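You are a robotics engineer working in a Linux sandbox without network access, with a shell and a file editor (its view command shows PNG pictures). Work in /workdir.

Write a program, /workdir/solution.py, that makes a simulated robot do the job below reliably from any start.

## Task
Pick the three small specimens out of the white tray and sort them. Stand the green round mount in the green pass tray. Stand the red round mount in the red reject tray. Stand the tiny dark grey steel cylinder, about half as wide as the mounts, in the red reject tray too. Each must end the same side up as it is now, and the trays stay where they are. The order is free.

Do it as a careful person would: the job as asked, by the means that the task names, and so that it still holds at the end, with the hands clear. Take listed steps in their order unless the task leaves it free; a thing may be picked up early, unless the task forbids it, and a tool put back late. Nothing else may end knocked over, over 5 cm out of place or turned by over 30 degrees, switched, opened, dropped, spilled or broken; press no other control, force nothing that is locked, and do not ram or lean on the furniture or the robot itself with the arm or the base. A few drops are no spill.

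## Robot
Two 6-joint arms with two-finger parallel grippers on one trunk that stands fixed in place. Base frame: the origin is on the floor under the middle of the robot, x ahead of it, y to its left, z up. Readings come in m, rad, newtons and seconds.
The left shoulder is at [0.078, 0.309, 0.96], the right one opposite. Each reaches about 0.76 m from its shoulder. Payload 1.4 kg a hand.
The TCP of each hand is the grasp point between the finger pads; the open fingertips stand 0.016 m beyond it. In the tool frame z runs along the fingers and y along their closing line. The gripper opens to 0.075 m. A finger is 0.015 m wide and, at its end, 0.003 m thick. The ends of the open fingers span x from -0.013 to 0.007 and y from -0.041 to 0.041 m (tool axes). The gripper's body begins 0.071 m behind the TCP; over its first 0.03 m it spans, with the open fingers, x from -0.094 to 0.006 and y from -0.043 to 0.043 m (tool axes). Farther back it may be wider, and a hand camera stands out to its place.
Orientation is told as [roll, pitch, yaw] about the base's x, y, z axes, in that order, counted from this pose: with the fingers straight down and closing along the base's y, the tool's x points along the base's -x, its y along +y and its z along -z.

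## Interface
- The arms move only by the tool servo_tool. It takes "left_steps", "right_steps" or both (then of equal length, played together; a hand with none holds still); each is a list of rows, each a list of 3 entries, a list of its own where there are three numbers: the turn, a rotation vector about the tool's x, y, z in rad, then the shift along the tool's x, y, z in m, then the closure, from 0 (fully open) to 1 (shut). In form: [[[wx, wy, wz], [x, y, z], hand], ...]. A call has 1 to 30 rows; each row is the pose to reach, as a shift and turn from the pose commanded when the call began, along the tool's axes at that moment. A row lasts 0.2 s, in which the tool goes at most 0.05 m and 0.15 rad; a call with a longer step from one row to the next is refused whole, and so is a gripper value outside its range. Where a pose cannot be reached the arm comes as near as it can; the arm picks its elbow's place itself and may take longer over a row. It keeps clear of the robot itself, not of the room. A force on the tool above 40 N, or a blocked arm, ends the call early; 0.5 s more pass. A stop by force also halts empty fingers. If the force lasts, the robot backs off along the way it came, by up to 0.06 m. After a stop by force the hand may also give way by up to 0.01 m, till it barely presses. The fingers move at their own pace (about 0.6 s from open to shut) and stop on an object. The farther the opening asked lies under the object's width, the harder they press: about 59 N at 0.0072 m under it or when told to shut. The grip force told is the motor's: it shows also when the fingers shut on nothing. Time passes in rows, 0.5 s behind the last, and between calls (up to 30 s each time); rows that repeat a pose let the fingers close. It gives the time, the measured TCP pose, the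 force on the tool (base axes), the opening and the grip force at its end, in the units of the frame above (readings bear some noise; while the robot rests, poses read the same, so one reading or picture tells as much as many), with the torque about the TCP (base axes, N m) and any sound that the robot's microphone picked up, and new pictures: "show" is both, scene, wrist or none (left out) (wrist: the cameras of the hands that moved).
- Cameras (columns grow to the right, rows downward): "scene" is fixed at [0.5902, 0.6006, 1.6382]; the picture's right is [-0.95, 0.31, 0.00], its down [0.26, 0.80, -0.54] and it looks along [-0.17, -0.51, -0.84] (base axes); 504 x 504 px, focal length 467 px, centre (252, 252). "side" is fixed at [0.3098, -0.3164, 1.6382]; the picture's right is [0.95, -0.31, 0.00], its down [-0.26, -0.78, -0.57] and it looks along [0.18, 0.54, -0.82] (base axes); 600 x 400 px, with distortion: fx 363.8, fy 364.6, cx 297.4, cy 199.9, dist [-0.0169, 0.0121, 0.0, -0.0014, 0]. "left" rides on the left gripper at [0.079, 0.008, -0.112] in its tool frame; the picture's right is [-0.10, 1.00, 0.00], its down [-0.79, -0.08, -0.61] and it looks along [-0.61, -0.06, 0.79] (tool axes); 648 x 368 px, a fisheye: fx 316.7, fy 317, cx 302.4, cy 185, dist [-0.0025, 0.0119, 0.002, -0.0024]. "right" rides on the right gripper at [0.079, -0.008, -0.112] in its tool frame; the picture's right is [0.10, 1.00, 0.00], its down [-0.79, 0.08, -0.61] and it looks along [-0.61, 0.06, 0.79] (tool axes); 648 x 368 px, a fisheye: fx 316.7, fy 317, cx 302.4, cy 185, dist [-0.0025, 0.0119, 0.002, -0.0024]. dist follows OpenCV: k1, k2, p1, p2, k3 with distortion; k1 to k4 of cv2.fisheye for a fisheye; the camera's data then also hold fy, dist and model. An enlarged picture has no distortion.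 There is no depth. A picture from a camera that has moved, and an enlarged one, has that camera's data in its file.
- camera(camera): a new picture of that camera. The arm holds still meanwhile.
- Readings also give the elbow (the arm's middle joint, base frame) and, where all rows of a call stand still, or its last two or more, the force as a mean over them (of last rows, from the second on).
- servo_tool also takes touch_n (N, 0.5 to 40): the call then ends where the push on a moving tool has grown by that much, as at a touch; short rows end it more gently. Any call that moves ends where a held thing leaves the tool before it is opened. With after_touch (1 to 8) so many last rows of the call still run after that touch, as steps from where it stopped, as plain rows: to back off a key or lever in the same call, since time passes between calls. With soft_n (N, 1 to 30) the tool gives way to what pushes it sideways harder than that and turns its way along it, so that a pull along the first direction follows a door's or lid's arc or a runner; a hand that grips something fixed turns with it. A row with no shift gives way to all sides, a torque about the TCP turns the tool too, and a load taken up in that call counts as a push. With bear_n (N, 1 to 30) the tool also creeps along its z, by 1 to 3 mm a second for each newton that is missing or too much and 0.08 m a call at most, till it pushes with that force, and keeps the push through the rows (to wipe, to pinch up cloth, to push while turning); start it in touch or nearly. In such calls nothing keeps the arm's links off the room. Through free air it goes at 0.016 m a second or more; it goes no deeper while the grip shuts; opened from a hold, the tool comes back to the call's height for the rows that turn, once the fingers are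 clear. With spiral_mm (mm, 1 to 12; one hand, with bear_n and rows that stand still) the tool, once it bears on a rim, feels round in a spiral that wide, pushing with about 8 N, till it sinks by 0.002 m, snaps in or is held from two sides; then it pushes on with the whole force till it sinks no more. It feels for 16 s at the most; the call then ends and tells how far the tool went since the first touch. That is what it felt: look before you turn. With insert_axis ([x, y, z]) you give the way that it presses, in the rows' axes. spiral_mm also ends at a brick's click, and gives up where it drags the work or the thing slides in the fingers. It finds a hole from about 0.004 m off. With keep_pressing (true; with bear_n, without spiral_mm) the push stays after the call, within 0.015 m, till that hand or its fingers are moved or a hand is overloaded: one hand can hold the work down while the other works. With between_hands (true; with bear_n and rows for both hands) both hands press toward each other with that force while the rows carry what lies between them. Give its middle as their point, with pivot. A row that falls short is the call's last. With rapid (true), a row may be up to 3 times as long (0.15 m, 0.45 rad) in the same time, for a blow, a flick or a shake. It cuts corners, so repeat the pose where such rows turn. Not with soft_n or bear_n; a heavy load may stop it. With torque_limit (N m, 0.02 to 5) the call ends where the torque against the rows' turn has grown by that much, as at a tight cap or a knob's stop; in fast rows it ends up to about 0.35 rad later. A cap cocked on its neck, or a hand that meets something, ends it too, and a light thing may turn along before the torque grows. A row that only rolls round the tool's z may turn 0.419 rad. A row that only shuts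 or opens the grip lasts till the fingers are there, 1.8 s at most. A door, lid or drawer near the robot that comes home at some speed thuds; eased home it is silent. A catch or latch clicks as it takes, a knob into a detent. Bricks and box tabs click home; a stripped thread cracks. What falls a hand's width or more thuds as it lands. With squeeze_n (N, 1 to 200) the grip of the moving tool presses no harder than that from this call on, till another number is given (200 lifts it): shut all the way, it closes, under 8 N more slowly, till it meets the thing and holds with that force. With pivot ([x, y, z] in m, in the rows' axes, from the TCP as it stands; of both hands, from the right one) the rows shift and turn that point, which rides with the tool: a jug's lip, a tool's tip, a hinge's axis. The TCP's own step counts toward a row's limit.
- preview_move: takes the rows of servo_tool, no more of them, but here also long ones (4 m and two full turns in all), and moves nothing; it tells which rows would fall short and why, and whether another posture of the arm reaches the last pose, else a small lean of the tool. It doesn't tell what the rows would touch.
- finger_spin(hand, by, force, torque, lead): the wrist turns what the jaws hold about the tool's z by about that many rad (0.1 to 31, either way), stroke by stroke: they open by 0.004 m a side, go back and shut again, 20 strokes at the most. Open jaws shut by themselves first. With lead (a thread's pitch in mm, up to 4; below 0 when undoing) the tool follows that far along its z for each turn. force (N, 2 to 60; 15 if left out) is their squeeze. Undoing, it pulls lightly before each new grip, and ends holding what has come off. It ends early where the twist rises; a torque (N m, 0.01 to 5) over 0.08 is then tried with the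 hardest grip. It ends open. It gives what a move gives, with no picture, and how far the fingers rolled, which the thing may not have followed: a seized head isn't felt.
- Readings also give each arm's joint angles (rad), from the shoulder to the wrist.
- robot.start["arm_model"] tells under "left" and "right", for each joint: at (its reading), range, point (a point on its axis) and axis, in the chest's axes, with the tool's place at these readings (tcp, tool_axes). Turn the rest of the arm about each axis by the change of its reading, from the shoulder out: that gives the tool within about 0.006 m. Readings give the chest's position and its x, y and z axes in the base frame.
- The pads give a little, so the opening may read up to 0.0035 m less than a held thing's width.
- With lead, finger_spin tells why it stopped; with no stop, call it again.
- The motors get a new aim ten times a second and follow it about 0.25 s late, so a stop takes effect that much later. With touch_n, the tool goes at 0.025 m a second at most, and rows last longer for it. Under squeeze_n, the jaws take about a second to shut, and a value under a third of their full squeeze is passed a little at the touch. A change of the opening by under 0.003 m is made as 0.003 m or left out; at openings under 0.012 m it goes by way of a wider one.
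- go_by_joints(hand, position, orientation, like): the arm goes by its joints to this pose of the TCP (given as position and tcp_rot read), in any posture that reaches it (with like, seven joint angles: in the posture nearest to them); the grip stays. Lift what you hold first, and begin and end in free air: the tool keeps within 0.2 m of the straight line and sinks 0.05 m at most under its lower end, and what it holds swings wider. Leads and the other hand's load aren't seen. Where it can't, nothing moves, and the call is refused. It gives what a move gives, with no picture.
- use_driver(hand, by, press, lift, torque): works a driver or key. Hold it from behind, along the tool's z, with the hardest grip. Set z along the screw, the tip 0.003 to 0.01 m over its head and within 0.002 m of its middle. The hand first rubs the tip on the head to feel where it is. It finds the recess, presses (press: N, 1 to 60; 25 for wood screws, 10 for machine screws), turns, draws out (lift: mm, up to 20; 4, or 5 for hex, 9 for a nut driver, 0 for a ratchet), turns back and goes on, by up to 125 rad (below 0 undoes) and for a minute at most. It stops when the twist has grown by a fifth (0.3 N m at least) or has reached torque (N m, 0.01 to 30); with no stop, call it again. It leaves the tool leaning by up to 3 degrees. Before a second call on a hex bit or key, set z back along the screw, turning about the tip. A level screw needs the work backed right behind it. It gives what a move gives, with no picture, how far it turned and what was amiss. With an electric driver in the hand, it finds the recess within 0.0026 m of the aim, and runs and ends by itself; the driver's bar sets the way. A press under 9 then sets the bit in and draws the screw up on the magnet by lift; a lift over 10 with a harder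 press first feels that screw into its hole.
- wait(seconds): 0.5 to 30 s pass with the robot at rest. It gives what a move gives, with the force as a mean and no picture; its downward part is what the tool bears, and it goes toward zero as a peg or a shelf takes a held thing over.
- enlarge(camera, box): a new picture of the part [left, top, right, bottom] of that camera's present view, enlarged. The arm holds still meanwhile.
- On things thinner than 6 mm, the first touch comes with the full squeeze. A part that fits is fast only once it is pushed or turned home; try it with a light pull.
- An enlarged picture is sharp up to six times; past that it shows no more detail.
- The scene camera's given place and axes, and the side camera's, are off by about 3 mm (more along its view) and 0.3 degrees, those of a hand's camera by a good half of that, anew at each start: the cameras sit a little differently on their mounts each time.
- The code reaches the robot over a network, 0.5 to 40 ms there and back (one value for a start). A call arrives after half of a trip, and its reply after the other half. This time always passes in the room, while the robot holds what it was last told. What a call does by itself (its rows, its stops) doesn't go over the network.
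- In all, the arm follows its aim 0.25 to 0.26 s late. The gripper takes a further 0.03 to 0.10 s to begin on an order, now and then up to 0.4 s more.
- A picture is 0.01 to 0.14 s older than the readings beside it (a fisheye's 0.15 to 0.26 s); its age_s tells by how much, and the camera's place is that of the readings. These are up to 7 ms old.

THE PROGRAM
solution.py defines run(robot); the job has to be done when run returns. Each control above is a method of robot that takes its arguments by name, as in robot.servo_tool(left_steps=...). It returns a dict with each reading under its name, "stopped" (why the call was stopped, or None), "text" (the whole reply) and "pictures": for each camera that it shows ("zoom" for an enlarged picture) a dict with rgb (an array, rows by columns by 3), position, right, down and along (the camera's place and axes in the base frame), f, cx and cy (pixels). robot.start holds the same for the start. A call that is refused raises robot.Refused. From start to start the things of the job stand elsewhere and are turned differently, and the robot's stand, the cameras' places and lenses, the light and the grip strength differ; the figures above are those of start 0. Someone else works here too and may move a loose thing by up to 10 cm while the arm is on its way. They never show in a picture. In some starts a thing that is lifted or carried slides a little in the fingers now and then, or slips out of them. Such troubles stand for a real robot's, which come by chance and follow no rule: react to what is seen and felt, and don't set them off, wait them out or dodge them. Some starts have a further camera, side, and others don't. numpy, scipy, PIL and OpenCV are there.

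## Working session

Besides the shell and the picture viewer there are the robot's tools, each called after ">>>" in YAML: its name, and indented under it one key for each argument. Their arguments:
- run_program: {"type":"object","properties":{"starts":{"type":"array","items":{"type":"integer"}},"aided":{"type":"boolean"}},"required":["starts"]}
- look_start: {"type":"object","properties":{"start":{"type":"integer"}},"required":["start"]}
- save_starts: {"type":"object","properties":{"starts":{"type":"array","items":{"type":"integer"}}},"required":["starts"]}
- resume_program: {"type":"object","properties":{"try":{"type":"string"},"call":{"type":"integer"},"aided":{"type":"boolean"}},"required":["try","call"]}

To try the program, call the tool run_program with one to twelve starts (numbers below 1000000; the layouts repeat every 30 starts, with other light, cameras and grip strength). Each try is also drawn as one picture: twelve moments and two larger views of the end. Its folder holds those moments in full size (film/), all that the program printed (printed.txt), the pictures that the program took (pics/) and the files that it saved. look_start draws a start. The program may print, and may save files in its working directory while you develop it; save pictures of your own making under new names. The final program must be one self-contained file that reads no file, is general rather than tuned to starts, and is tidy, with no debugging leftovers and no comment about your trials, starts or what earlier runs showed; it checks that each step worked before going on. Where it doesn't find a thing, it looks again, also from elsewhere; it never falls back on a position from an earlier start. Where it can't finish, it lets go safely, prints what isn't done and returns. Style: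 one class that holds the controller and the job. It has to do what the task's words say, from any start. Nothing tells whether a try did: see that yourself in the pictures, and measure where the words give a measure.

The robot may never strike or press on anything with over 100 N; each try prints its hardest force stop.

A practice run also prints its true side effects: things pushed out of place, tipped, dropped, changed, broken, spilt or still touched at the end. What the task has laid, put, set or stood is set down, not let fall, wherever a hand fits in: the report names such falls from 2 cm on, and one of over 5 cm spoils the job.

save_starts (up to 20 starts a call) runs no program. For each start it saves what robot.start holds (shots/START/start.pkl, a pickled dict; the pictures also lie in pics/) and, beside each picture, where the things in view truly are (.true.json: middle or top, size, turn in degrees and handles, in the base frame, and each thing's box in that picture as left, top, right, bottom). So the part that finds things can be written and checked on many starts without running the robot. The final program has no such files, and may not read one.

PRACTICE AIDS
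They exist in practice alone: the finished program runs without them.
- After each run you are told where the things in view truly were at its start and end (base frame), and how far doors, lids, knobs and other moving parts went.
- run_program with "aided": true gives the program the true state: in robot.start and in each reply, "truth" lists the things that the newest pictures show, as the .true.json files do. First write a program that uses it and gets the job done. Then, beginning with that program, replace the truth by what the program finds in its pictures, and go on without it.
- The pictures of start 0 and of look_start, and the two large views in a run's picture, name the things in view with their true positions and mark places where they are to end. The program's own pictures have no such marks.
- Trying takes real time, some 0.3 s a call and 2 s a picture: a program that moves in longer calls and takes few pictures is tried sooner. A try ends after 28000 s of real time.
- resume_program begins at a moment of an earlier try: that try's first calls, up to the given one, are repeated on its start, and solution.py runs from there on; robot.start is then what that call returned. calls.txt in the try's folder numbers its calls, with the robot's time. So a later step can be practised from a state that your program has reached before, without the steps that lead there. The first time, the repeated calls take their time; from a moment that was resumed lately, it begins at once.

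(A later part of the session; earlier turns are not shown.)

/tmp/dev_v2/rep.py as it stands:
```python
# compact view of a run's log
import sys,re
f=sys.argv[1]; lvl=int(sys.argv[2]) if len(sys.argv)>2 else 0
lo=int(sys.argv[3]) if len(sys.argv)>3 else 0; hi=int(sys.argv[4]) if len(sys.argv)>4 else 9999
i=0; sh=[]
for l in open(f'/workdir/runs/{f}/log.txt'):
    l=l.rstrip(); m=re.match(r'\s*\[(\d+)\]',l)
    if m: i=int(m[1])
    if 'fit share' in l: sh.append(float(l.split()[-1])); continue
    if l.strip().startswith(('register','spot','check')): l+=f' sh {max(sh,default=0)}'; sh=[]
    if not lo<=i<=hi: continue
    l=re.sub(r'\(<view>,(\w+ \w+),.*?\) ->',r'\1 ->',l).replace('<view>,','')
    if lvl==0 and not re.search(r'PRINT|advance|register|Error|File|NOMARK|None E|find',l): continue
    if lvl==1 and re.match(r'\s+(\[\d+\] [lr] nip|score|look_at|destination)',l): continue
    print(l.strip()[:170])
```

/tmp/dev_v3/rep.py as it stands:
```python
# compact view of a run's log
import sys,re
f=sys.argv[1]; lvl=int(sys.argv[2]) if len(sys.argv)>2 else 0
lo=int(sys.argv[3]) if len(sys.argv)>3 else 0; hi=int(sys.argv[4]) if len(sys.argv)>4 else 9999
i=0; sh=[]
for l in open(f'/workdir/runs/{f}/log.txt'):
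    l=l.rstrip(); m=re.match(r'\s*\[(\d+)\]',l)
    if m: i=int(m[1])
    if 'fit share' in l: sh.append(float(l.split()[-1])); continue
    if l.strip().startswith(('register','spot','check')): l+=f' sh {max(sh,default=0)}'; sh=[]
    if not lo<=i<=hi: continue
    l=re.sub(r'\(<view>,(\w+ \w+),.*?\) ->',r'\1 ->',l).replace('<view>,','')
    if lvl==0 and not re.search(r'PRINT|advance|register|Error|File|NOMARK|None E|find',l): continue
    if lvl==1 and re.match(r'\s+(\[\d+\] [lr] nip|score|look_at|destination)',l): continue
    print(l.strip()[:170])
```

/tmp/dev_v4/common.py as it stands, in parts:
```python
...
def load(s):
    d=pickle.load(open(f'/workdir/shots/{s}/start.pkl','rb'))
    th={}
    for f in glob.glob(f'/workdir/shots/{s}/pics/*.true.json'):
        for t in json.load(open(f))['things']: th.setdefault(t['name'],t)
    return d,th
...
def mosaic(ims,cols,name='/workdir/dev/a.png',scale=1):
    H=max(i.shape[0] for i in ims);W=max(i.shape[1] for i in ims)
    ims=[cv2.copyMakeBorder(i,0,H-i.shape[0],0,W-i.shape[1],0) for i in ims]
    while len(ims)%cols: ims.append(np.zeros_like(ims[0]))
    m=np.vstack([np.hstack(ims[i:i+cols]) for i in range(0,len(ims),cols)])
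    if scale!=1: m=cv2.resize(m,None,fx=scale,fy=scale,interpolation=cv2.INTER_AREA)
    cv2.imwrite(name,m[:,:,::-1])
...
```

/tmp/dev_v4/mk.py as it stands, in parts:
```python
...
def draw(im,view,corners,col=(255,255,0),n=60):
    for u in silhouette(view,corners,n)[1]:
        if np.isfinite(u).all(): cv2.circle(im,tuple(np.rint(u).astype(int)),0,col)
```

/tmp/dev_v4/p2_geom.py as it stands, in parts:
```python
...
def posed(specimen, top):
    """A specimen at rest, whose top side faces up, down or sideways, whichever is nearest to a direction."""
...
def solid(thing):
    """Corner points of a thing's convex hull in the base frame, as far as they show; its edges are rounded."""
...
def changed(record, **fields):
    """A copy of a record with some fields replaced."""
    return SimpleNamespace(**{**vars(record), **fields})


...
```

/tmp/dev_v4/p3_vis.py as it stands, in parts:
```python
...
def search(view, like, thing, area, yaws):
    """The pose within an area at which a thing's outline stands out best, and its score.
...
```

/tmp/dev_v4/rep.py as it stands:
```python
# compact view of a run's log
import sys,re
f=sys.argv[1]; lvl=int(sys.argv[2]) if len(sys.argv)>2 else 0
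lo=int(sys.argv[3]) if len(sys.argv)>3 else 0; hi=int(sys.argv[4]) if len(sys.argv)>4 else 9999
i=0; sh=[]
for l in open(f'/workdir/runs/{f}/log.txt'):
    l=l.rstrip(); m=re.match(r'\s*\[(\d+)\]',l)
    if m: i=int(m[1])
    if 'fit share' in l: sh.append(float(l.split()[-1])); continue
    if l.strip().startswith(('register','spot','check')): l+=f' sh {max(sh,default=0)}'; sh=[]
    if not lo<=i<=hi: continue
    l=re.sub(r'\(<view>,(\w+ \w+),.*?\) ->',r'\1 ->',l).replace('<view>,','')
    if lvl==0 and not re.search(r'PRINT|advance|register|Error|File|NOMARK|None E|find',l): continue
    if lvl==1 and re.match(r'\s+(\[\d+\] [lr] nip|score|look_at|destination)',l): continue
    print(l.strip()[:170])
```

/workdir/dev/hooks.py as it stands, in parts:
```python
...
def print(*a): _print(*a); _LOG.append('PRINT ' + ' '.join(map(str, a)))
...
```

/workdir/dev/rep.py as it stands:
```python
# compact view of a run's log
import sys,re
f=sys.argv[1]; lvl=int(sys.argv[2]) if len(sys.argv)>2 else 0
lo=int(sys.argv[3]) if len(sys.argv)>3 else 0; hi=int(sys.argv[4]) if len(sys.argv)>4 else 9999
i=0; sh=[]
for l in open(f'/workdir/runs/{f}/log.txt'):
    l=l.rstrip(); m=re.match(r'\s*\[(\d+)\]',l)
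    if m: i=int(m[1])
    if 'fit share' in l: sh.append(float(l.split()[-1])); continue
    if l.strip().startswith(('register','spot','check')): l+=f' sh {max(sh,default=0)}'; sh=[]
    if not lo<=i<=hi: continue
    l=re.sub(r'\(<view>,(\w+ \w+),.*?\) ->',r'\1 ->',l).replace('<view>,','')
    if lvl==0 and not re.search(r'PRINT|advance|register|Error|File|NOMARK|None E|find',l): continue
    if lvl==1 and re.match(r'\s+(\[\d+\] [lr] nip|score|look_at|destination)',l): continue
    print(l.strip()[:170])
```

```bash
cd /workdir/dev; python3 rep.py 013_start42 1 | sed -n '/DROP/,$p' | grep -v "pic {\|free (\|look_at\|^plan" | cut -c1-200 | head -130
```

```text
PRINT DROP green mount at [423.6, 25.6, 840.0]
PRINT Trouble: the green mount has left the fingers.
[61] t79.1 advance (green mount)
[61] t79.1 find (green mount)
spot green mount -> None sh 0
spot green mount -> None sh 0
spot green mount -> None sh 0
spot green mount -> <green mount [385.1, -187.0, 804.2] 30 TOP[0.87 0.5  0.  ] 0.62 M-1> sh 0
spot green mount -> <green mount [437.9, 137.8, 803.8] 150 TOP[-0.87  0.5   0.  ] 0.76 M+1> sh 0
spot green mount -> <green mount [438.1, 143.2, 803.8] 150 TOP[-0.87  0.5   0.  ] 0.77 M+1> sh 0
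find (green mount) -> None <green mount [438.1, 143.2, 804.0] -30 TOP[ 0.87 -0.5   0.  ] 0.77 M-1>{'steel cylinder': np.True_, 'green mount': np.False_}
PRINT TRUTH {'centre': [0.435, 0.142, 0.819], 'yaw': 55.0, 'tilt': 90, 'foot_top_z': [0.803, 0.835]}
[69] t84.1 advance (red mount)
register (L,white tray) -> True E [-0.8, -2.1, -1.5] d [-0.8, 1.1, 3.5] nip [357.2, 292.6, 894.3] <white tray [452.3, 289.9, 800.0] 90  0.00> sh 1.0
spot red mount -> <red mount [481.1, 289.9, 803.3] 0  0.86 M+1> sh 0
spot red mount -> <red mount [480.1, 290.2, 802.7] 0  0.91 M+1> sh 0
measure (L,red mount) -> None E [-0.8, -2.1, -1.5] d [-0.8, 1.1, 4.9] nip [481.8, 290.0, 854.5]
approach (L,red mount,0.698) -> <grip 40 -0 0.0050 0.044>
[75] t103.6 pick (L,red mount,<grip 40 -0 0.0050 0.044>)
lower (L,[480.1, 290.2, 821.0]) -> False
spot red mount -> <red mount [479.5, 290.4, 804.2] 0  0.81 M+1> sh 0
measure (L,red mount) -> None E [-0.8, -2.1, -1.5] d [-0.8, 1.1, 4.9] nip [479.8, 290.2, 820.4]
lower (L,[479.9, 290.4, 809.0]) -> False
[86] t115.7 place (L)
register (L,red tray) -> True E [-1.7, 0.1, -1.7] d [-1.8, -6.4, -0.6] nip [405.0, 91.8, 842.3] <red tray [438.4, 87.0, 800.0] 75  0.00> sh 0.67
spot steel cylinder -> <steel cylinder [434.6, 67.9, 804.0] 0  0.95 M+1> sh 0
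[89] t120.2 set_down (L,[458.4, 97.0, 804.0],<grip 40 30 0.0050 0.044>)
lower (L,[458.4, 97.0, 809.0]) -> True
spot red mount -> <red mount [461.1, 95.7, 804.5] 0  0.79 M+1> sh 0
[102] t135.1 advance (green mount)
register (L,red tray) -> True E [-1.6, -0.6, -1.6] d [-2.2, -6.0, -0.3] nip [345.3, 89.2, 893.1] <red tray [438.4, 87.0, 800.0] 75  0.00> sh 0.88
spot green mount -> <green mount [448.2, 154.9, 798.1] -45 TOP[ 0.71 -0.71  0.  ] 0.79 M+1> sh 0
measure (L,green mount) -> None E [-1.6, -0.6, -1.6] d [-2.2, -6.0, 5.6] nip [436.2, 142.2, 860.3]
spot green mount -> <green mount [451.5, 150.8, 802.7] -30 TOP[ 0.87 -0.5   0.  ] 0.80 M+1> sh 0
measure (L,green mount) -> None E [-1.6, -0.6, -1.6] d [-2.2, -6.0, 6.8] nip [447.6, 154.6, 850.6]
approach (L,green mount,0.698) -> <grip 40 45 0.0120 0.034>
[109] t147.2 pick (L,green mount,<grip 40 45 0.0120 0.034>)
lower (L,[451.5, 150.8, 828.0]) -> False
spot green mount -> <green mount [459.4, 156.8, 801.4] -30 TOP[ 0.87 -0.5   0.  ] 0.78 M+1> sh 0
measure (L,green mount) -> None E [-1.6, -0.6, -1.6] d [-2.2, -6.0, 6.1] nip [451.0, 151.3, 827.1]
lower (L,[454.9, 152.7, 816.0]) -> True
PRINT Trouble: the fingers met something beside the green mount.
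[124] t161.8 advance (green mount)
register (L,red tray) -> True E [-2.0, 1.0, -3.1] d [-2.0, -1.6, 3.1] nip [345.1, 93.0, 888.8] <red tray [438.4, 87.0, 800.0] 75  0.00> sh 0.8
spot green mount -> <green mount [436.2, 139.7, 802.1] -30 TOP[ 0.87 -0.5   0.  ] 0.86 M-1> sh 0
measure (L,green mount) -> None E [-2.0, 1.0, -3.1] d [-2.0, -1.6, 4.9] nip [450.2, 153.8, 853.9]
spot green mount -> <green mount [449.2, 159.3, 802.6] -45 TOP[ 0.71 -0.71  0.  ] 0.78 M+1> sh 0
measure (L,green mount) -> None E [-2.0, 1.0, -3.1] d [-2.0, -1.6, 2.3] nip [436.5, 142.5, 852.7]
spot green mount -> <green mount [434.3, 139.6, 801.5] -30 TOP[ 0.87 -0.5   0.  ] 0.90 M-1> sh 0
measure (L,green mount) -> None E [-2.0, 1.0, -3.1] d [-2.0, -1.6, 4.8] nip [447.4, 160.0, 855.6]
spot green mount -> <green mount [448.1, 157.2, 802.9] -45 TOP[ 0.71 -0.71  0.  ] 0.75 M+1> sh 0
measure (L,green mount) -> None E [-2.0, 1.0, -3.1] d [-2.0, -1.6, 1.9] nip [434.3, 142.9, 852.7]
PRINT Trouble: the left hand cannot take the green mount.
[138] t192.0 advance (green mount)
register (L,red tray) -> True E [-2.3, 1.1, -3.2] d [-1.8, -1.1, 2.5] nip [345.3, 89.5, 893.1] <red tray [438.4, 87.0, 800.0] 75  0.00> sh 0.78
spot green mount -> <green mount [434.1, 139.9, 801.5] -30 TOP[ 0.87 -0.5   0.  ] 0.90 M-1> sh 0
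measure (L,green mount) -> None E [-2.3, 1.1, -3.2] d [-1.8, -1.1, 4.9] nip [446.1, 158.1, 856.4]
spot green mount -> <green mount [448.4, 158.2, 803.6] -45 TOP[ 0.71 -0.71  0.  ] 0.81 M+1> sh 0
measure (L,green mount) -> None E [-2.3, 1.1, -3.2] d [-1.8, -1.1, 1.4] nip [434.5, 142.7, 851.5]
spot green mount -> <green mount [434.1, 140.0, 799.9] -30 TOP[ 0.87 -0.5   0.  ] 0.82 M-1> sh 0
measure (L,green mount) -> None E [-2.3, 1.1, -3.2] d [-1.8, -1.1, 5.4] nip [446.5, 159.0, 856.9]
spot green mount -> <green mount [436.6, 143.0, 812.1] -30 TOP[ 0.87 -0.5   0.  ] 0.74 M+1> sh 0
measure (L,green mount) -> None E [-2.3, 1.1, -3.2] d [-1.8, -1.1, -2.7] nip [433.8, 143.0, 846.7]
approach (L,green mount,0.698) -> <grip 40 60 0.0075 0.034>
[152] t224.7 pick (L,green mount,<grip 40 60 0.0075 0.034>)
lower (L,[436.6, 143.0, 823.5]) -> False
spot green mount -> <green mount [453.7, 167.2, 795.5] -45 TOP[ 0.71 -0.71  0.  ] 0.75 M+1> sh 0
measure (L,green mount) -> None E [-2.3, 1.1, -3.2] d [-1.8, -1.1, -3.9] nip [437.0, 142.6, 822.5]
PRINT Trouble: the green mount is not between the fingers.
[159] t231.7 advance (green mount)
register (L,red tray) -> True E [-1.9, 1.0, -3.1] d [-2.1, -2.1, 2.3] nip [344.3, 86.6, 899.0] <red tray [438.4, 87.0, 800.0] 75  0.00> sh 0.86
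spot green mount -> <green mount [433.9, 139.5, 801.1] -30 TOP[ 0.87 -0.5   0.  ] 0.92 M-1> sh 0
measure (L,green mount) -> None E [-1.9, 1.0, -3.1] d [-2.1, -2.1, 5.2] nip [441.3, 151.9, 856.2]
spot green mount -> <green mount [450.9, 161.5, 801.4] -45 TOP[ 0.71 -0.71  0.  ] 0.76 M+1> sh 0
measure (L,green mount) -> None E [-1.9, 1.0, -3.1] d [-2.1, -2.1, 3.8] nip [434.4, 142.6, 854.1]
spot green mount -> <green mount [433.1, 140.1, 803.5] -30 TOP[ 0.87 -0.5   0.  ] 0.89 M-1> sh 0
measure (L,green mount) -> None E [-1.9, 1.0, -3.1] d [-2.1, -2.1, 4.2] nip [449.6, 161.4, 853.8]
spot green mount -> <green mount [437.4, 142.6, 810.6] -30 TOP[ 0.87 -0.5   0.  ] 0.76 M-1> sh 0
measure (L,green mount) -> None E [-1.9, 1.0, -3.1] d [-2.1, -2.1, -2.4] nip [433.1, 140.4, 845.6]
approach (L,green mount,0.698) -> <grip 40 60 0.0075 0.034>
[174] t264.2 pick (L,green mount,<grip 40 60 0.0075 0.034>)
lower (L,[437.4, 142.6, 823.5]) -> False
spot green mount -> <green mount [439.8, 145.9, 802.7] -30 TOP[ 0.87 -0.5   0.  ] 0.77 M-1> sh 0
measure (L,green mount) -> None E [-1.9, 1.0, -3.1] d [-2.1, -2.1, -2.5] nip [437.5, 140.7, 823.9]
lower (L,[438.4, 143.7, 811.5]) -> False
[184] t275.6 place (L)
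register (L,white tray) -> True E [-1.7, -2.3, -1.6] d [4.5, 5.0, 3.9] nip [427.5, 297.0, 857.4] <white tray [452.3, 289.9, 800.0] 90  0.00> sh 0.45
[187] t282.9 set_down (L,[432.3, 289.9, 804.0],<grip 40 -75 0.0075 0.034>)
lower (L,[432.3, 289.9, 811.5]) -> True
[197] t295.2 advance (green mount)
[197] t295.2 find (green mount)
spot green mount -> <green mount [431.2, 282.6, 804.2] 15 TOP[0.97 0.26 0.  ] 0.86 M-1> sh 0
spot green mount -> <green mount [431.2, 289.9, 803.5] 15 TOP[0.97 0.26 0.  ] 0.73 M+1> sh 0
find (green mount) -> None <green mount [431.2, 282.6, 804.0] -165 TOP[-0.97 -0.26  0.  ] 0.86 M+1>{'steel cylinder': np.True_, 'green mount': np.False_, 'red mount': np.
PRINT TRUTH {'centre': [0.428, 0.289, 0.819], 'yaw': -73.0, 'tilt': 90, 'foot_top_z': [0.801, 0.836]}
[201] t300.6 advance (green mount)
register (L,white tray) -> True E [-1.0, -2.0, -1.6] d [-0.9, 1.0, 3.1] nip [351.8, 286.9, 895.8] <white tray [452.3, 289.9, 800.0] 90  0.00> sh 1.0
spot green mount -> <green mount [434.1, 290.4, 802.6] -165 TOP[-0.97 -0.26  0.  ] 0.89 M-1> sh 0
measure (L,green mount) -> None E [-1.0, -2.0, -1.6] d [-0.9, 1.0, 4.5] nip [427.8, 284.2, 854.2]
approach (L,green mount,0.803) -> <grip 46 15 0.0075 0.044>
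[206] t310.6 pick (L,green mount,<grip 46 15 0.0075 0.044>)
lower (L,[434.1, 290.4, 823.5]) -> False
spot green mount -> <green mount [431.2, 291.3, 803.4] -165 TOP[-0.97 -0.26  0.  ] 0.76 M-1> sh 0
measure (L,green mount) -> None E [-1.0, -2.0, -1.6] d [-0.9, 1.0, 5.7] nip [433.6, 290.6, 824.1]
lower (L,[432.6, 291.6, 811.5]) -> False
[217] t323.1 place (L)
register (L,white tray) -> True E [-0.6, -1.9, -1.7] d [-1.2, -0.2, 4.4] nip [421.4, 288.8, 847.8] <white tray [452.3, 289.9, 800.0] 90  0.00> sh 0.85
[219] t324.7 set_down (L,[452.3, 289.9, 804.0],<grip 46 -120 0.0117 0.044 BACK>)
lower (L,[452.3, 289.9, 815.7]) -> True
[233] t351.1 advance (green mount)
[233] t351.1 find (green mount)
spot green mount -> <green mount [453.3, 285.7, 803.1] 0  0.88 M-1> sh 0
spot green mount -> <green mount [453.6, 290.9, 803.6] 0  0.91 M-1> sh 0
find (green mount) -> None <green mount [453.6, 290.9, 804.0] 0  0.91 M-1>{'steel cylinder': np.True_, 'green mount': np.False_, 'red mount': np.True_}
PRINT TRUTH {'centre': [0.451, 0.29, 0.814], 'yaw': -131.0, 'tilt': 0, 'foot_top_z': [0.804, 0.824]}
[237] t354.6 advance (green mount)
register (L,white tray) -> True E [-0.8, -2.1, -1.5] d [-0.9, 1.0, 3.6] nip [358.5, 292.2, 896.1] <white tray [452.3, 289.9, 800.0] 90  0.00> sh 1.0
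spot green mount -> <green mount [455.7, 291.9, 803.2] 0  0.91 M-1> sh 0
measure (L,green mount) -> None E [-0.8, -2.1, -1.5] d [-0.9, 1.0, 4.4] nip [451.9, 289.9, 853.4]
approach (L,green mount,0.803) -> <grip 46 -0 0.0050 0.044>
[242] t364.6 pick (L,green mount,<grip 46 -0 0.0050 0.044>)
lower (L,[455.7, 291.9, 821.0]) -> False
spot green mount -> <green mount [453.6, 291.6, 802.6] 0  0.92 M-1> sh 0
measure (L,green mount) -> None E [-0.8, -2.1, -1.5] d [-0.9, 1.0, 6.1] nip [455.7, 293.1, 823.5]
lower (L,[454.6, 291.6, 809.0]) -> False
[253] t377.0 place (L)
register (L,green tray) -> True E [-1.4, -0.8, -1.4] d [1.9, -3.2, 1.0] nip [429.5, -198.5, 846.1] <green tray [456.1, -207.9, 800.0] 32  0.00> sh 0.73
[256] t384.5 set_down (L,[446.1, -197.9, 804.0],<grip 46 -45 0.0050 0.044>)
lower (L,[446.1, -197.9, 809.0]) -> True
spot green mount -> <green mount [446.3, -195.5, 806.4] 0  0.84 M-1> sh 0
```

```bash
cd /workdir/dev; python3 rep.py 013_start42 1 102 140 | grep "pic" ; ls ../runs/013_start42/pics | tr '\n' ' '; cat show.py
```

```text
[102] pic {'camera': 'left', 'box': [202, 0, 379, 177]}
[104] pic {'camera': 'left'}
[107] pic {'camera': 'left', 'box': [199, 0, 376, 177]}
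[109] pic {'camera': 'left', 'box': [202, 0, 387, 185]}
[109] t147.2 pick (L,green mount,<grip 40 45 0.0120 0.034>)
[114] pic {'camera': 'left', 'box': [200, 1, 394, 195]}
[126] pic {'camera': 'left'}
[129] pic {'camera': 'left', 'box': [206, 0, 385, 179]}
[132] pic {'camera': 'left', 'box': [196, 0, 377, 181]}
[135] pic {'camera': 'left', 'box': [210, 0, 388, 178]}
[138] pic {'camera': 'left', 'box': [195, 0, 376, 181]}
[140] pic {'camera': 'left'}
000_left.json 000_left.png 000_right.json 000_right.png 000_scene.json 000_scene.png 000_side.json 000_side.png 004_scene.json 004_scene.png 005_side.json 005_side.png 006_zoom.json 006_zoom.png 007_scene.json 007_scene.png 008_side.json 008_side.png 009_scene.json 009_scene.png 010_side.json 010_side.png 013_zoom.json 013_zoom.png 014_left.json 014_left.png 018_zoom.json 018_zoom.png 024_zoom.json 024_zoom.png 034_left.json 034_left.png 048_zoom.json 048_zoom.png 051_left.json 051_left.png 054_zoom.json 054_zoom.png 060_zoom.json 060_zoom.png 077_zoom.json 077_zoom.png 078_zoom.json 078_zoom.png 079_zoom.json 079_zoom.png 080_zoom.json 080_zoom.png 081_zoom.json 081_zoom.png 083_zoom.json 083_zoom.png 086_left.json 086_left.png 091_zoom.json 091_zoom.png 096_zoom.json 096_zoom.png 107_left.json 107_left.png 122_zoom.json 122_zoom.png 125_left.json 125_left.png 128_zoom.json 128_zoom.png 131_zoom.json 131_zoom.png 136_zoom.json 136_zoom.png 150_left.json 150_left.png 153_zoom.json 153_zoom.png 157_zoom.json 157_zoom.png 160_zoom.json 160_zoom.png 164_zoom.json 164_zoom.png 166_left.json 166_left.png 170_zoom.json 170_zoom.png 173_zoom.json 173_zoom.png 177_zoom.json 177_zoom.png 181_zoom.json 181_zoom.png 186_zoom.json 186_zoom.png 190_left.json 190_left.png 194_zoom.json 194_zoom.png 197_zoom.json 197_zoom.png 201_zoom.json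 201_zoom.png 205_zoom.json 205_zoom.png 210_zoom.json 210_zoom.png 219_left.json 219_left.png 234_zoom.json 234_zoom.png 235_zoom.json 235_zoom.png 237_left.json 237_left.png 240_zoom.json 240_zoom.png 245_zoom.json 245_zoom.png 254_left.json 254_left.png 273_zoom.json 273_zoom.png 274_zoom.json 274_zoom.png 276_left.json 276_left.png 279_zoom.json 279_zoom.png 284_zoom.json 284_zoom.png 294_left.json 294_left.png 306_zoom.json 306_zoom.png 309_scene.json 309_scene.png 310_side.json 310_side.png 311_scene.json 311_scene.png 312_side.json 312_side.png 313_zoom.json 313_zoom.png 314_zoom.json 314_zoom.png 315_zoom.json 315_zoom.png 316_zoom.json 316_zoom.png 317_zoom.json 317_zoom.png 318_zoom.json 318_zoom.png import sys,cv2,numpy as np
from common import mosaic
w=int(sys.argv[1]); cols=int(sys.argv[2]); ims=[]
for f in sys.argv[3:]:
    im=cv2.imread('/workdir/runs/'+f)[:,:,::-1]
    if any(k in f for k in('zoom','left','right')): im=im[::-1,::-1]
    im=cv2.resize(im,None,fx=w/im.shape[1],fy=w/im.shape[1],interpolation=cv2.INTER_AREA).copy()
    cv2.putText(im,f[-26:],(3,12),0,0.4,(255,255,0),1); ims.append(im)
mosaic(ims,cols)
```

```bash
cd /workdir/dev; python3 show.py 320 4 013_start42/pics/{128,131,136,153,157,160,164,170}_zoom.png
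```

```text
(no output)
```

View /workdir/dev/a.png

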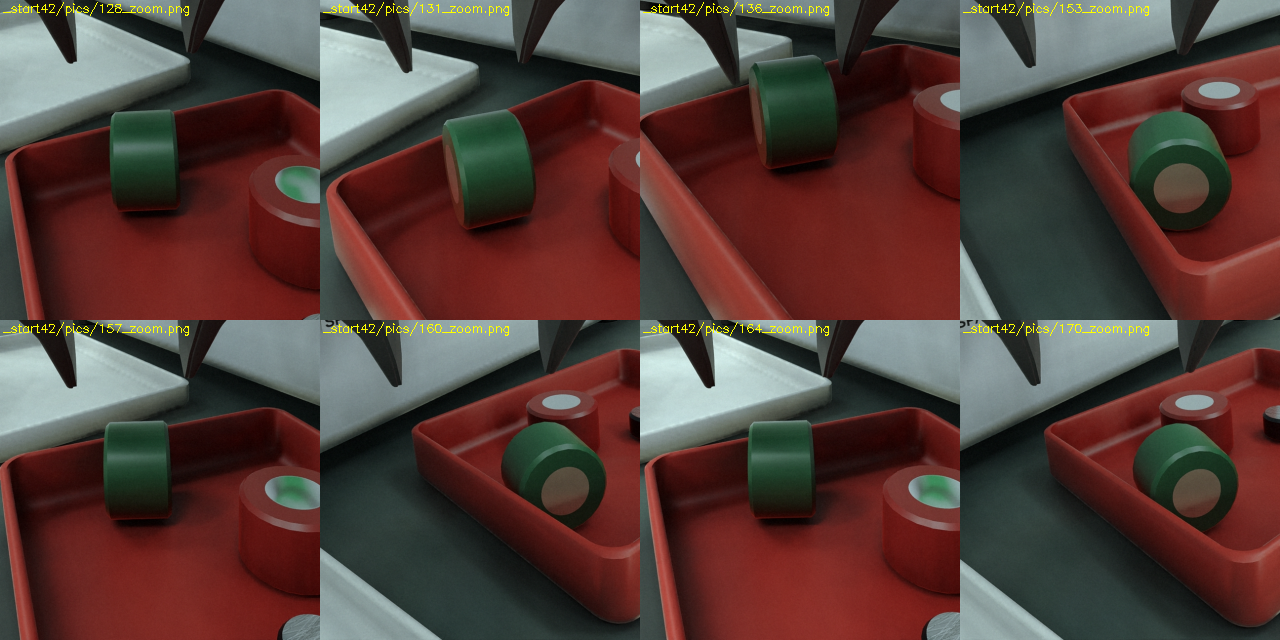

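```bash
cd /workdir/dev; cat replay.py; grep -n "def mosaic" -A12 common.py
```

```text
# replay a recorded run through the solution.py of that run; collect spot() inputs
import pickle, sys, types, copy, os, io, contextlib
def replay(folder, grab=('spot',)):
    rec=pickle.load(open(folder+'/rec.pkl','rb'))
    src=open(folder+'/solution.py').read().split('# ---- development hooks')[0]
    g={}; exec(src,g)
    class Refused(Exception): pass
    class R:
        start=rec[0][2]; i=0
        def __getattr__(s,n):
            def call(**k):
                R.i+=1
                if R.i>=len(rec): raise SystemExit
                assert rec[R.i][0]==n,(R.i,n,rec[R.i][0])
                if isinstance(rec[R.i][2],str): raise Refused(rec[R.i][2])
                return rec[R.i][2]
            return call
    R.Refused=Refused
    out=[]; S=g['SpecimenSorter']
    for n in grab:
        def mk(n):
            fn=getattr(S,n)
            def w(self,*a,**k):
                th=copy.deepcopy(self.things); e=dict(fn=n,i=R.i,args=copy.deepcopy(a),things=th,reading={k:v for k,v in self.reading.items() if k not in('pictures','arm_model')},run=os.path.basename(folder))
                if n=='register': e['view']=self.in_base_frame(a[0],a[1]); e['pivot']=self.read_pose(a[0])[0]+a[0].offset
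                e['out']=o=fn(self,*a,**k); out.append(e); return o
            setattr(S,n,w)
        mk(n)
    try:
        with contextlib.redirect_stdout(io.StringIO()): g['run'](R())
    except (SystemExit,RuntimeError) as e: pass
    return out
if __name__=='__main__':
    for f in sys.argv[1:]:
        o=replay(f,('spot','register')); pickle.dump(o,open(f+'/spots.pkl','wb')); print(f,len(o))
32:def mosaic(ims,cols,name='/workdir/dev/a.png',scale=1):
33-    H=max(i.shape[0] for i in ims);W=max(i.shape[1] for i in ims)
34-    ims=[cv2.copyMakeBorder(i,0,H-i.shape[0],0,W-i.shape[1],0) for i in ims]
35-    while len(ims)%cols: ims.append(np.zeros_like(ims[0]))
36-    m=np.vstack([np.hstack(ims[i:i+cols]) for i in range(0,len(ims),cols)])
37-    if scale!=1: m=cv2.resize(m,None,fx=scale,fy=scale,interpolation=cv2.INTER_AREA)
38-    cv2.imwrite(name,m[:,:,::-1])
39-def rrect(L,W,r,n=5):
40-    P=[]
41-    for k,(sx,sy) in enumerate([(1,1),(-1,1),(-1,-1),(1,-1)]):
42-        for a in np.linspace(0,np.pi/2,n)+k*np.pi/2: P.append([sx*(L/2-r)+r*np.cos(a),sy*(W/2-r)+r*np.sin(a)])
43-    return np.array(P)
44-def draw_thing(im,p,t,col,sc=1):
```

```bash
cd /workdir/dev; export OMP_NUM_THREADS=1; python3 replay.py ../runs/013_start42; cat > t27.py <<'E'
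from common import *; from mk import *
o=pickle.load(open('../runs/013_start42/spots.pkl','rb')); ims=[]
for e in o:
    if e['fn']=='spot' and e['i'] in (107,109,114,129,132,138):
        v=e['args'][0]; sp=e['out']; im=cv2.resize(v.rgb.astype(np.uint8),None,fx=1,fy=1).copy()
        draw(im,v,solid(sp),(255,255,0),150)
        tr=changed(posed(sp,np.array([np.cos(-.61),np.sin(-.61),0])),foot=np.array([.435,.142,.804])); draw(im,v,solid(tr),(0,255,255),150)
        t=e['things']['red tray']; draw(im,v,solid(t),(255,255,255),500)
        print(e['i'],v.rgb.shape,sp.foot.round(4),v.eye.round(3)); ims.append(cv2.resize(im[::-1,::-1],(426,426),interpolation=cv2.INTER_AREA))
mosaic(ims,3)
E
python3 t27.py
```

```text
Traceback (most recent call last):
  File "/workdir/dev/replay.py", line 35, in <module>
    o=replay(f,('spot','register')); pickle.dump(o,open(f+'/spots.pkl','wb')); print(f,len(o))
  File "/workdir/dev/replay.py", line 30, in replay
    with contextlib.redirect_stdout(io.StringIO()): g['run'](R())
                                                    ~~~~~~~~^^^^^
  File "<string>", line 1292, in run
  File "<string>", line 1280, in run
  File "<string>", line 1229, in attempt
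  File "<string>", line 1254, in advance
  File "<string>", line 1139, in approach
  File "<string>", line 687, in travel
  File "<string>", line 638, in move
  File "<string>", line 622, in send
  File "/workdir/dev/replay.py", line 14, in call
    assert rec[R.i][0]==n,(R.i,n,rec[R.i][0])
           ^^^^^^^^^^^^^^
AssertionError: (109, 'servo_tool', 'enlarge')
Traceback (most recent call last):
  File "/workdir/dev/t27.py", line 2, in <module>
    o=pickle.load(open('../runs/013_start42/spots.pkl','rb')); ims=[]
                  ~~~~^^^^^^^^^^^^^^^^^^^^^^^^^^^^^^^^^^^^^^
FileNotFoundError: [Errno 2] No such file or directory: '../runs/013_start42/spots.pkl'
```

View /workdir/dev/a.png

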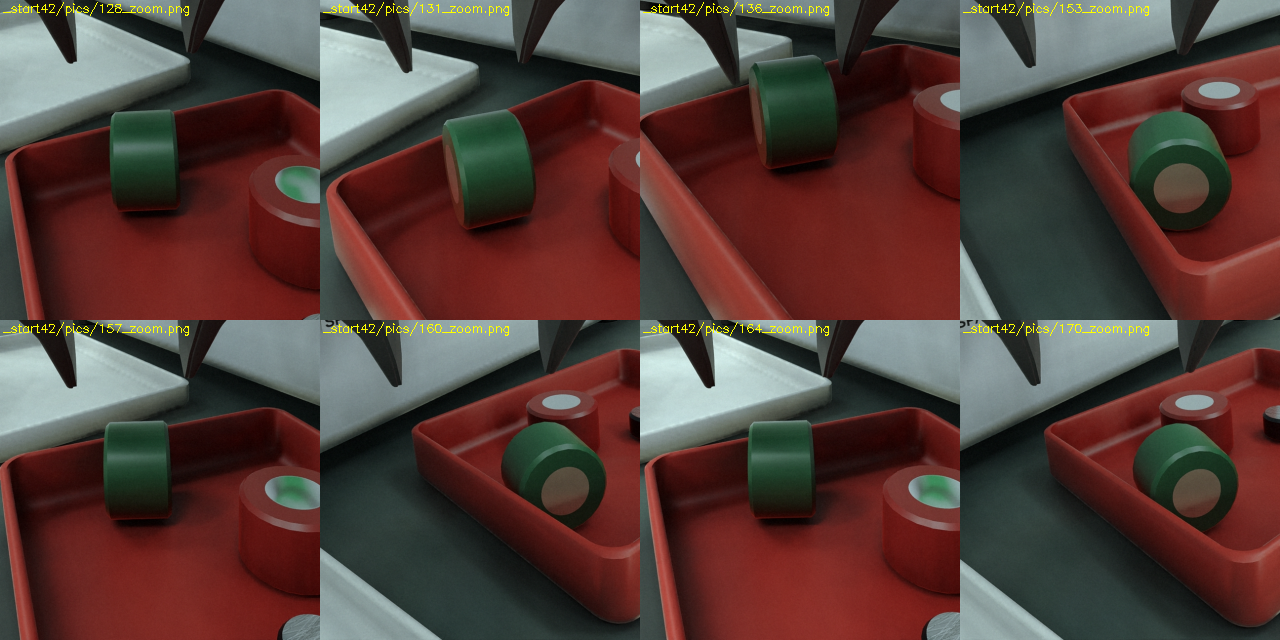

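```bash
cd /workdir/dev; export OMP_NUM_THREADS=1; sed -i "s/\.read()\.split('# ---- development hooks')\[0\]/.read()/; s/g\['run'\](R())/g['_run'](R())/" replay.py; python3 replay.py ../runs/013_start42 && python3 t27.py
```

```text
../runs/013_start42 70
107 (648, 648, 3) [0.4482 0.1549 0.7981] [0.361 0.026 0.908]
109 (648, 648, 3) [0.4515 0.1508 0.8027] [0.345 0.061 0.902]
114 (648, 648, 3) [0.4549 0.1527 0.8047] [0.348 0.058 0.879]
129 (648, 648, 3) [0.4362 0.1397 0.8021] [0.334 0.229 0.906]
132 (648, 648, 3) [0.4492 0.1593 0.8026] [0.361 0.026 0.908]
138 (648, 648, 3) [0.4481 0.1572 0.8029] [0.36  0.026 0.908]
```

View /workdir/dev/a.png

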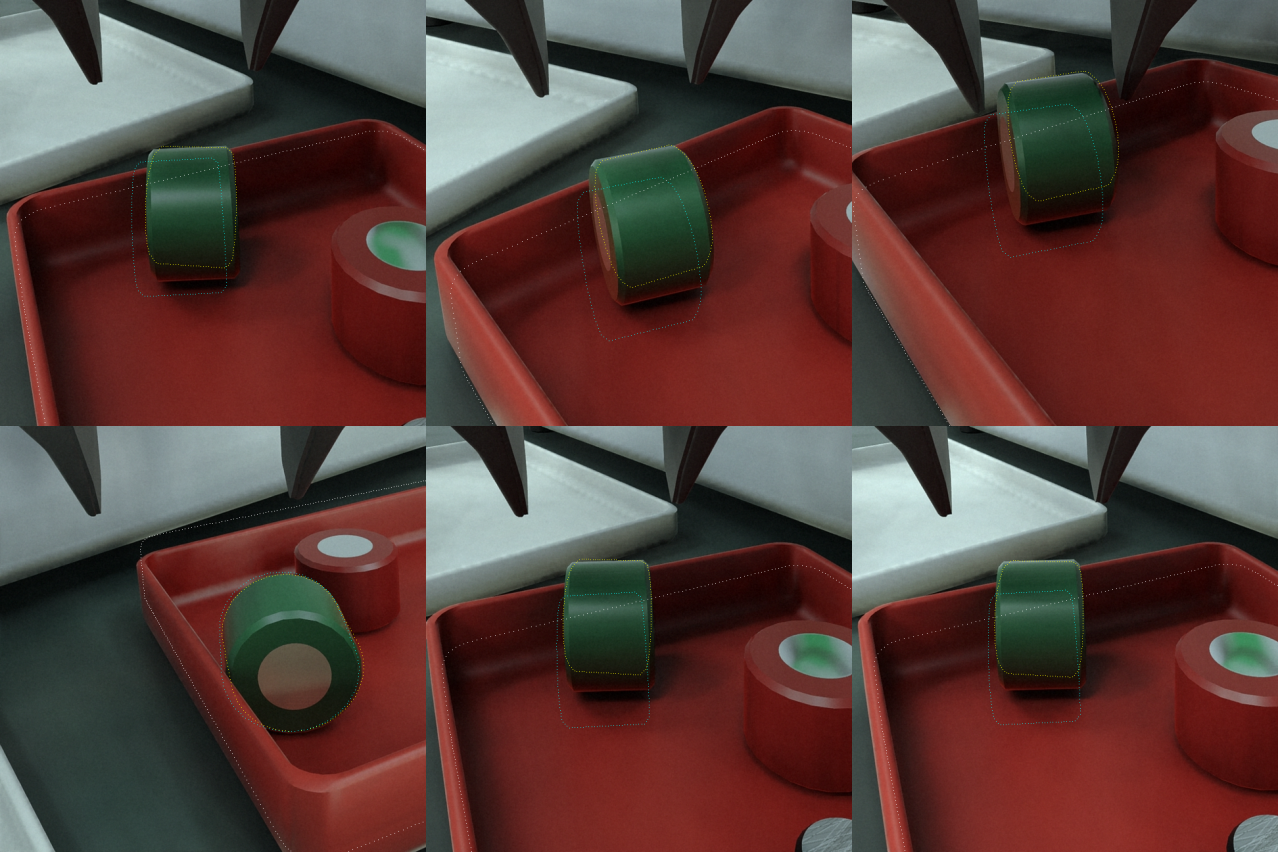

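```bash
cd /workdir/dev; python3 rep.py 013_start39 1 | sed -n '/DROP/,$p' | grep -v "pic {\|free (\|look_at\|^plan\|-> None sh" | cut -c1-200 | head -24; echo; python3 rep.py 013_start43 1 | sed -n '/DROP/,$p' | grep -v "pic {\|free (\|look_at\|^plan\|-> None sh" | cut -c1-200 | head -44
```

```text
PRINT DROP steel cylinder at [468.2, 176.7, 837.5]
PRINT Trouble: the steel cylinder has left the fingers.
[40] t54.5 advance (green mount)
register (L,white tray) -> True E [-0.4, -1.8, -3.1] d [-3.4, -5.4, 3.7] nip [408.6, 304.9, 893.7] <white tray [500.3, 306.5, 800.0] 90  0.00> sh 1.0
spot green mount -> <green mount [475.3, 358.3, 801.3] 0  0.92 M-1> sh 0
spot red mount -> <red mount [528.5, 306.1, 803.3] 0  0.88 M+1> sh 0
spot green mount -> <green mount [469.4, 353.2, 800.0] 0  0.90 M-1> sh 0
measure (L,green mount) -> None E [-0.4, -1.8, -3.1] d [-3.4, -5.4, 7.7] nip [473.7, 359.0, 859.0]
approach (L,green mount,0.698) -> <grip 40 -45 0.0050 0.038>
[45] t62.2 pick (L,green mount,<grip 40 -45 0.0050 0.038>)
lower (L,[469.4, 353.2, 821.0]) -> False
spot green mount -> <green mount [471.5, 351.1, 803.4] 0  0.91 M-1> sh 0
measure (L,green mount) -> None E [-0.4, -1.8, -3.1] d [-3.4, -5.4, 7.5] nip [469.3, 352.8, 821.5]
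lower (L,[470.3, 352.5, 809.0]) -> False
[56] t74.7 place (L)
register (L,green tray) -> True E [-1.6, 0.2, -3.5] d [1.5, 3.4, 0.5] nip [473.5, -94.1, 844.1] <green tray [499.7, -104.1, 800.0] 67  0.00> sh 0.63
[59] t81.8 set_down (L,[489.7, -94.1, 804.0],<grip 40 -30 0.0050 0.044>)
lower (L,[489.7, -94.1, 809.0]) -> True
spot green mount -> <green mount [492.6, -95.9, 805.9] 0  0.81 M-1> sh 0
[71] t95.6 advance (red mount)
register (L,white tray) -> True E [-0.3, -1.6, -3.1] d [-3.7, -5.7, 3.4] nip [402.1, 298.5, 900.3] <white tray [500.3, 306.5, 800.0] 90  0.00> sh 1.0
spot red mount -> <red mount [528.4, 306.1, 803.6] 0  0.89 M+1> sh 0
spot red mount -> <red mount [527.8, 303.7, 802.5] 0  0.91 M+1> sh 0
measure (L,red mount) -> None E [-0.3, -1.6, -3.1] d [-3.7, -5.7, 5.0] nip [525.8, 305.9, 853.6]

PRINT DROP green mount at [411.0, 247.8, 840.0]
PRINT Trouble: the green mount has left the fingers.
[63] t80.1 advance (green mount)
[63] t80.1 find (green mount)
spot green mount -> <green mount [411.5, 259.0, 804.3] 0  0.88 M-1> sh 0
spot green mount -> <green mount [404.3, 252.9, 804.2] 75 TOP[0.26 0.97 0.  ] 0.82 M-1> sh 0
find (green mount) -> None <green mount [411.5, 259.0, 804.0] 0  0.88 M-1>{'steel cylinder': np.True_, 'green mount': np.False_}
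PRINT TRUTH {'centre': [0.408, 0.263, 0.814], 'yaw': -122.0, 'tilt': 0, 'foot_top_z': [0.804, 0.824]}
[67] t83.7 advance (red mount)
register (L,white tray) -> True E [-0.6, 1.5, -1.2] d [-3.1, 2.7, -5.2] nip [352.8, 325.8, 896.8] <white tray [447.4, 323.0, 800.0] 90  0.00> sh 1.0
spot red mount -> <red mount [476.0, 322.8, 803.7] 0  0.87 M+1> sh 0
spot red mount -> <red mount [477.7, 321.5, 803.2] 0  0.92 M+1> sh 0
measure (L,red mount) -> None E [-0.6, 1.5, -1.2] d [-3.1, 2.7, -4.4] nip [472.2, 323.6, 854.8]
approach (L,red mount,0.698) -> <grip 40 -0 0.0050 0.044>
[72] t93.9 pick (L,red mount,<grip 40 -0 0.0050 0.044>)
lower (L,[477.7, 321.5, 821.0]) -> False
spot red mount -> <red mount [475.7, 322.2, 804.5] 0  0.83 M+1> sh 0
measure (L,red mount) -> None E [-0.6, 1.5, -1.2] d [-3.1, 2.7, -4.2] nip [477.7, 321.2, 821.2]
lower (L,[477.0, 322.1, 809.0]) -> False
[83] t106.1 place (L)
register (L,red tray) -> True E [-0.0, 2.3, -0.5] d [-2.1, 4.6, -6.7] nip [412.2, 112.8, 846.7] <red tray [443.6, 109.5, 800.0] 8  0.00> sh 0.71
spot steel cylinder -> <steel cylinder [416.2, 106.2, 803.3] 0  0.92 M+1> sh 0
[86] t110.7 set_down (L,[463.6, 109.5, 804.0],<grip 40 -0 0.0050 0.044>)
lower (L,[463.6, 109.5, 809.0]) -> True
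spot red mount -> <red mount [466.6, 106.2, 799.5] 0  0.71 M-1> sh 0
[98] t125.1 advance (green mount)
register (L,white tray) -> True E [-0.5, 1.5, -1.4] d [-3.1, 1.4, -6.2] nip [354.8, 319.6, 898.5] <white tray [447.4, 323.0, 800.0] 90  0.00> sh 1.0
spot green mount -> <green mount [405.6, 263.6, 799.5] 0  0.90 M-1> sh 0
measure (L,green mount) -> None E [-0.5, 1.5, -1.4] d [-3.1, 1.4, -1.8] nip [410.3, 260.4, 857.6]
approach (L,green mount,0.698) -> <grip 40 -45 0.0050 0.038>
[104] t133.8 pick (L,green mount,<grip 40 -45 0.0050 0.038>)
lower (L,[405.6, 263.6, 821.0]) -> False
spot green mount -> <green mount [405.9, 263.9, 803.9] 0  0.92 M-1> sh 0
measure (L,green mount) -> None E [-0.5, 1.5, -1.4] d [-3.1, 1.4, -1.7] nip [405.6, 263.9, 821.7]
lower (L,[405.9, 263.9, 809.0]) -> False
[116] t146.6 place (L)
register (L,green tray) -> True E [1.3, 2.0, -2.5] d [0.2, 12.5, -7.1] nip [399.5, -39.0, 844.1] <green tray [427.8, -52.4, 800.0] 83  0.00> sh 0.63
[118] t151.4 set_down (L,[427.8, -52.4, 804.0],<grip 40 -0 0.0050 0.044>)
lower (L,[427.8, -52.4, 809.0]) -> True
spot green mount -> <green mount [426.1, -52.8, 805.7] 0  0.81 M-1> sh 0
survey (green tray) -> None <white tray [447.4, 323.0, 800.0] 90  0.00> <red tray [443.6, 109.5, 800.0] 8  0.00> <green tray [427.8, -52.4, 800.0] 83  0.00>
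survey (red tray) -> None <white tray [447.4, 323.0, 800.0] 90  0.00> <red tray [443.6, 109.5, 800.0] 8  0.00> <green tray [427.8, -52.4, 800.0] 83  0.00>
[136] t170.7 advance (steel cylinder)
[136] t170.7 find (steel cylinder)
```

```bash
cd /workdir/dev; python3 rep.py 013_start39 1 | sed -n '/DROP/,$p' | grep -v "pic {\|free (\|look_at\|^plan\|-> None sh" | cut -c1-200 | sed -n '/advance (steel/,$p' | head -14;  python3 rep.py 013_start43 2 104 118 | cut -c1-150; cd ../runs/013_start39; grep -n "camera\|enlarge" calls.txt | head -12; ls film
```

```text
[103] t135.6 advance (steel cylinder)
[103] t135.6 find (steel cylinder)
spot steel cylinder -> <steel cylinder [573.7, 143.1, 803.9] 150 TOP[-0.87  0.5   0.  ] 0.58 M+1> sh 0
spot steel cylinder -> <steel cylinder [428.1, 77.5, 799.8] 165 TOP[-0.97  0.26  0.  ] 0.72 M+1> sh 0
spot steel cylinder -> <steel cylinder [527.2, -39.5, 799.8] 90 TOP[0. 1. 0.] 0.67 M-1> sh 0
spot steel cylinder -> <steel cylinder [556.4, 392.4, 800.3] 0 TOP[1. 0. 0.] 0.65 M-1> sh 0
spot steel cylinder -> <steel cylinder [426.1, -152.9, 800.0] 165 TOP[-0.97  0.26  0.  ] 0.82 M+1> sh 0
find (steel cylinder) -> None <steel cylinder [428.1, 77.5, 804.0] 165 TOP[-0.97  0.26  0.  ] 0.72 M+1>{'steel cylinder': np.True_, 'green mount': np.False_, 'red mount':
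PRINT TRUTH {'centre': [0.033, 1.586, 0.008], 'yaw': 116.0, 'tilt': 90, 'foot_top_z': [-0.003, 0.019]}
[113] t140.6 advance (steel cylinder)
PRINT Trouble: no hand can bring the steel cylinder to its tray.
[113] t140.6 advance (steel cylinder)
[113] t140.6 find (steel cylinder)
spot steel cylinder -> <steel cylinder [574.8, 140.9, 800.0] 90 TOP[0. 1. 0.] 0.59 M+1> sh 0
[104] pic {'camera': 'left', 'box': [208, 0, 387, 179]}
spot green mount -> <green mount [405.6, 263.6, 799.5] 0  0.90 M-1> sh 0
measure (L,green mount) -> None E [-0.5, 1.5, -1.4] d [-3.1, 1.4, -1.8] nip [410.3, 260.4, 857.6]
approach (L,green mount,0.698) -> <grip 40 -45 0.0050 0.038>
[104] t133.8 pick (L,green mount,<grip 40 -45 0.0050 0.038>)
[105] l nip [409.4, 262.0, 840.2] lag [1.6, 0.3, 3.7] F [-0.2, -0.5, 1.4] gap 0.0394 0.1
[106] l nip [406.2, 263.8, 828.6] lag [1.5, 0.8, 3.6] F [0.3, -1.9, 1.8] gap 0.0394 0.1
[107] l nip [405.1, 263.7, 822.5] lag [0.8, 0.9, 2.1] F [0.2, -0.5, 3.7] gap 0.0394 0.0
[108] l nip [405.6, 263.9, 821.6] lag [1.3, 1.1, 2.7] F [-0.3, 0.2, 2.4] gap 0.0394 0.0
lower (L,[405.6, 263.6, 821.0]) -> False
[109] pic {'camera': 'left', 'box': [205, 13, 399, 207]}
spot green mount -> <green mount [405.9, 263.9, 803.9] 0  0.92 M-1> sh 0
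measure (L,green mount) -> None E [-0.5, 1.5, -1.4] d [-3.1, 1.4, -1.7] nip [405.6, 263.9, 821.7]
[110] l nip [406.8, 263.6, 814.2] lag [2.2, 0.8, 2.8] F [-0.2, -0.3, 2.3] gap 0.0394 0.1
[111] l nip [407.4, 263.8, 812.1] lag [3.5, 0.7, 3.8] F [0.8, -0.2, 3.2] gap 0.0394 0.1
[112] l nip [408.4, 263.9, 810.4] lag [4.4, 0.8, 5.1] F [0.2, 0.1, 3.3] gap 0.0394 0.1
[113] l nip [409.2, 263.9, 809.7] lag [5.1, 0.8, 5.8] F [0.5, -0.4, 2.6] gap 0.0394 0.1
lower (L,[405.9, 263.9, 809.0]) -> False
[114] l nip [408.9, 263.3, 809.7] lag [4.9, 0.2, 5.8] F [-0.5, 0.2, 3.6] gap 0.0285 28.6
[115] l nip [398.9, 263.1, 827.3] lag [-4.5, -0.0, -6.7] F [0.8, 0.1, -2.9] gap 0.0285 28.3
[116] l nip [398.9, 263.3, 840.6] lag [-4.6, 0.2, -6.1] F [-0.2, -0.2, -3.1] gap 0.0285 28.4
[116] t146.6 place (L)
destination (L,<green mount [405.9, 263.9, 804.0] 0  0.92 M-1>,<grip 40 -45 0.0050 0.038>) -> <choice [427.8, -52.4, 804.0] <grip 40 -0 0.0050 0.044> 
[117] l nip [396.4, -50.5, 849.5] lag [-1.4, 2.0, -0.4] F [-4.1, 8.1, -0.6] gap 0.0285 27.5
[118] pic {'camera': 'left'}
register (L,green tray) -> True E [1.3, 2.0, -2.5] d [0.2, 12.5, -7.1] nip [399.5, -39.0, 844.1] <green tray [427.8, -52.4, 800.0] 83  0.00> sh 0.63
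destination (L,<green mount [405.9, 263.9, 804.0] 0  0.92 M-1>,<grip 40 -45 0.0050 0.038>) -> <choice [427.8, -52.4, 804.0] <grip 40 -0 0.0050 0.044> 
[118] t151.4 set_down (L,[427.8, -52.4, 804.0],<grip 40 -0 0.0050 0.044>)
3:3 6.5 s camera
4:4 7.0 s camera
5:5 7.4 s enlarge
6:6 8.0 s camera
7:7 8.1 s camera
8:8 8.3 s camera
9:9 8.5 s camera
12:12 12.6 s enlarge
13:13 12.7 s camera
17:17 21.6 s enlarge
20:20 25.5 s enlarge
21:21 25.6 s enlarge
00_0s.png
01_8s.png
02_25s.png
03_49s.png
04_68s.png
05_88s.png
06_105s.png
07_125s.png
08_153s.png
09_205s.png
10_242s.png
11_256s.png
```

```bash
cd /workdir/dev; cat > t28.py <<'E'
import re,glob,numpy as np,ast
R=[]
for f in sorted(glob.glob('../runs/01[0-9]_*/log.txt')):
    L=[(m[1],np.array(ast.literal_eval(m[2])),np.array(ast.literal_eval(m[3])),float(m[4]),float(m[5])) for m in (re.search(r'\] ([lr]) nip (\[.*?\]) lag (\[.*?\]) F .*?\] gap ([\d.]+) ([-\d.]+)',l) for l in open(f)) if m]
    for a,b in zip(L,L[1:]):
        if a[0]==b[0] and a[1][2]<816 and b[1][2]-a[1][2]>8 and np.linalg.norm((b[1]-b[2]-a[1]+a[2])[:2])<1.5:
            R.append([a[4]>10,*a[2],*(b[1]-a[1]),*b[2]])
R=np.array(R,float); np.set_printoptions(precision=1,suppress=True,linewidth=150)
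for k in (1,0):
    r=R[R[:,0]==k]; print('lift' if k else 'release',len(r),'move rms',np.sqrt((r[:,4:6]**2).mean(0)),'max',np.abs(r[:,4:6]).max(0),'lag mean',r[:,1:4].mean(0),'after',r[:,7:].mean(0))
    for ax in (0,1):
        c=np.polyfit(r[:,1+ax],r[:,4+ax],1); print('  slope',c.round(2).tolist(),'res',np.std(r[:,4+ax]-np.polyval(c,r[:,1+ax])).round(1),'res with -1.5:',np.sqrt(np.mean((r[:,4+ax]+1.5*r[:,1+ax])**2)).round(1))
E
python3 t28.py
```

```text
lift 68 move rms [6.  2.5] max [10.1  7.2] lag mean [1.5 0.5 3.6] after [-3.8 -0.3 -9.1]
  slope [-1.22, -3.87] res 1.1 res with -1.5: 3.6
  slope [-0.84, -0.44] res 1.9 res with -1.5: 2.2
release 50 move rms [6.1 4. ] max [12.8  8.3] lag mean [ 2.7 -1.4  4.6] after [-2.7  1.1 -8.7]
  slope [-1.05, -3.01] res 0.7 res with -1.5: 2.1
  slope [-1.31, 0.85] res 1.3 res with -1.5: 1.5
```

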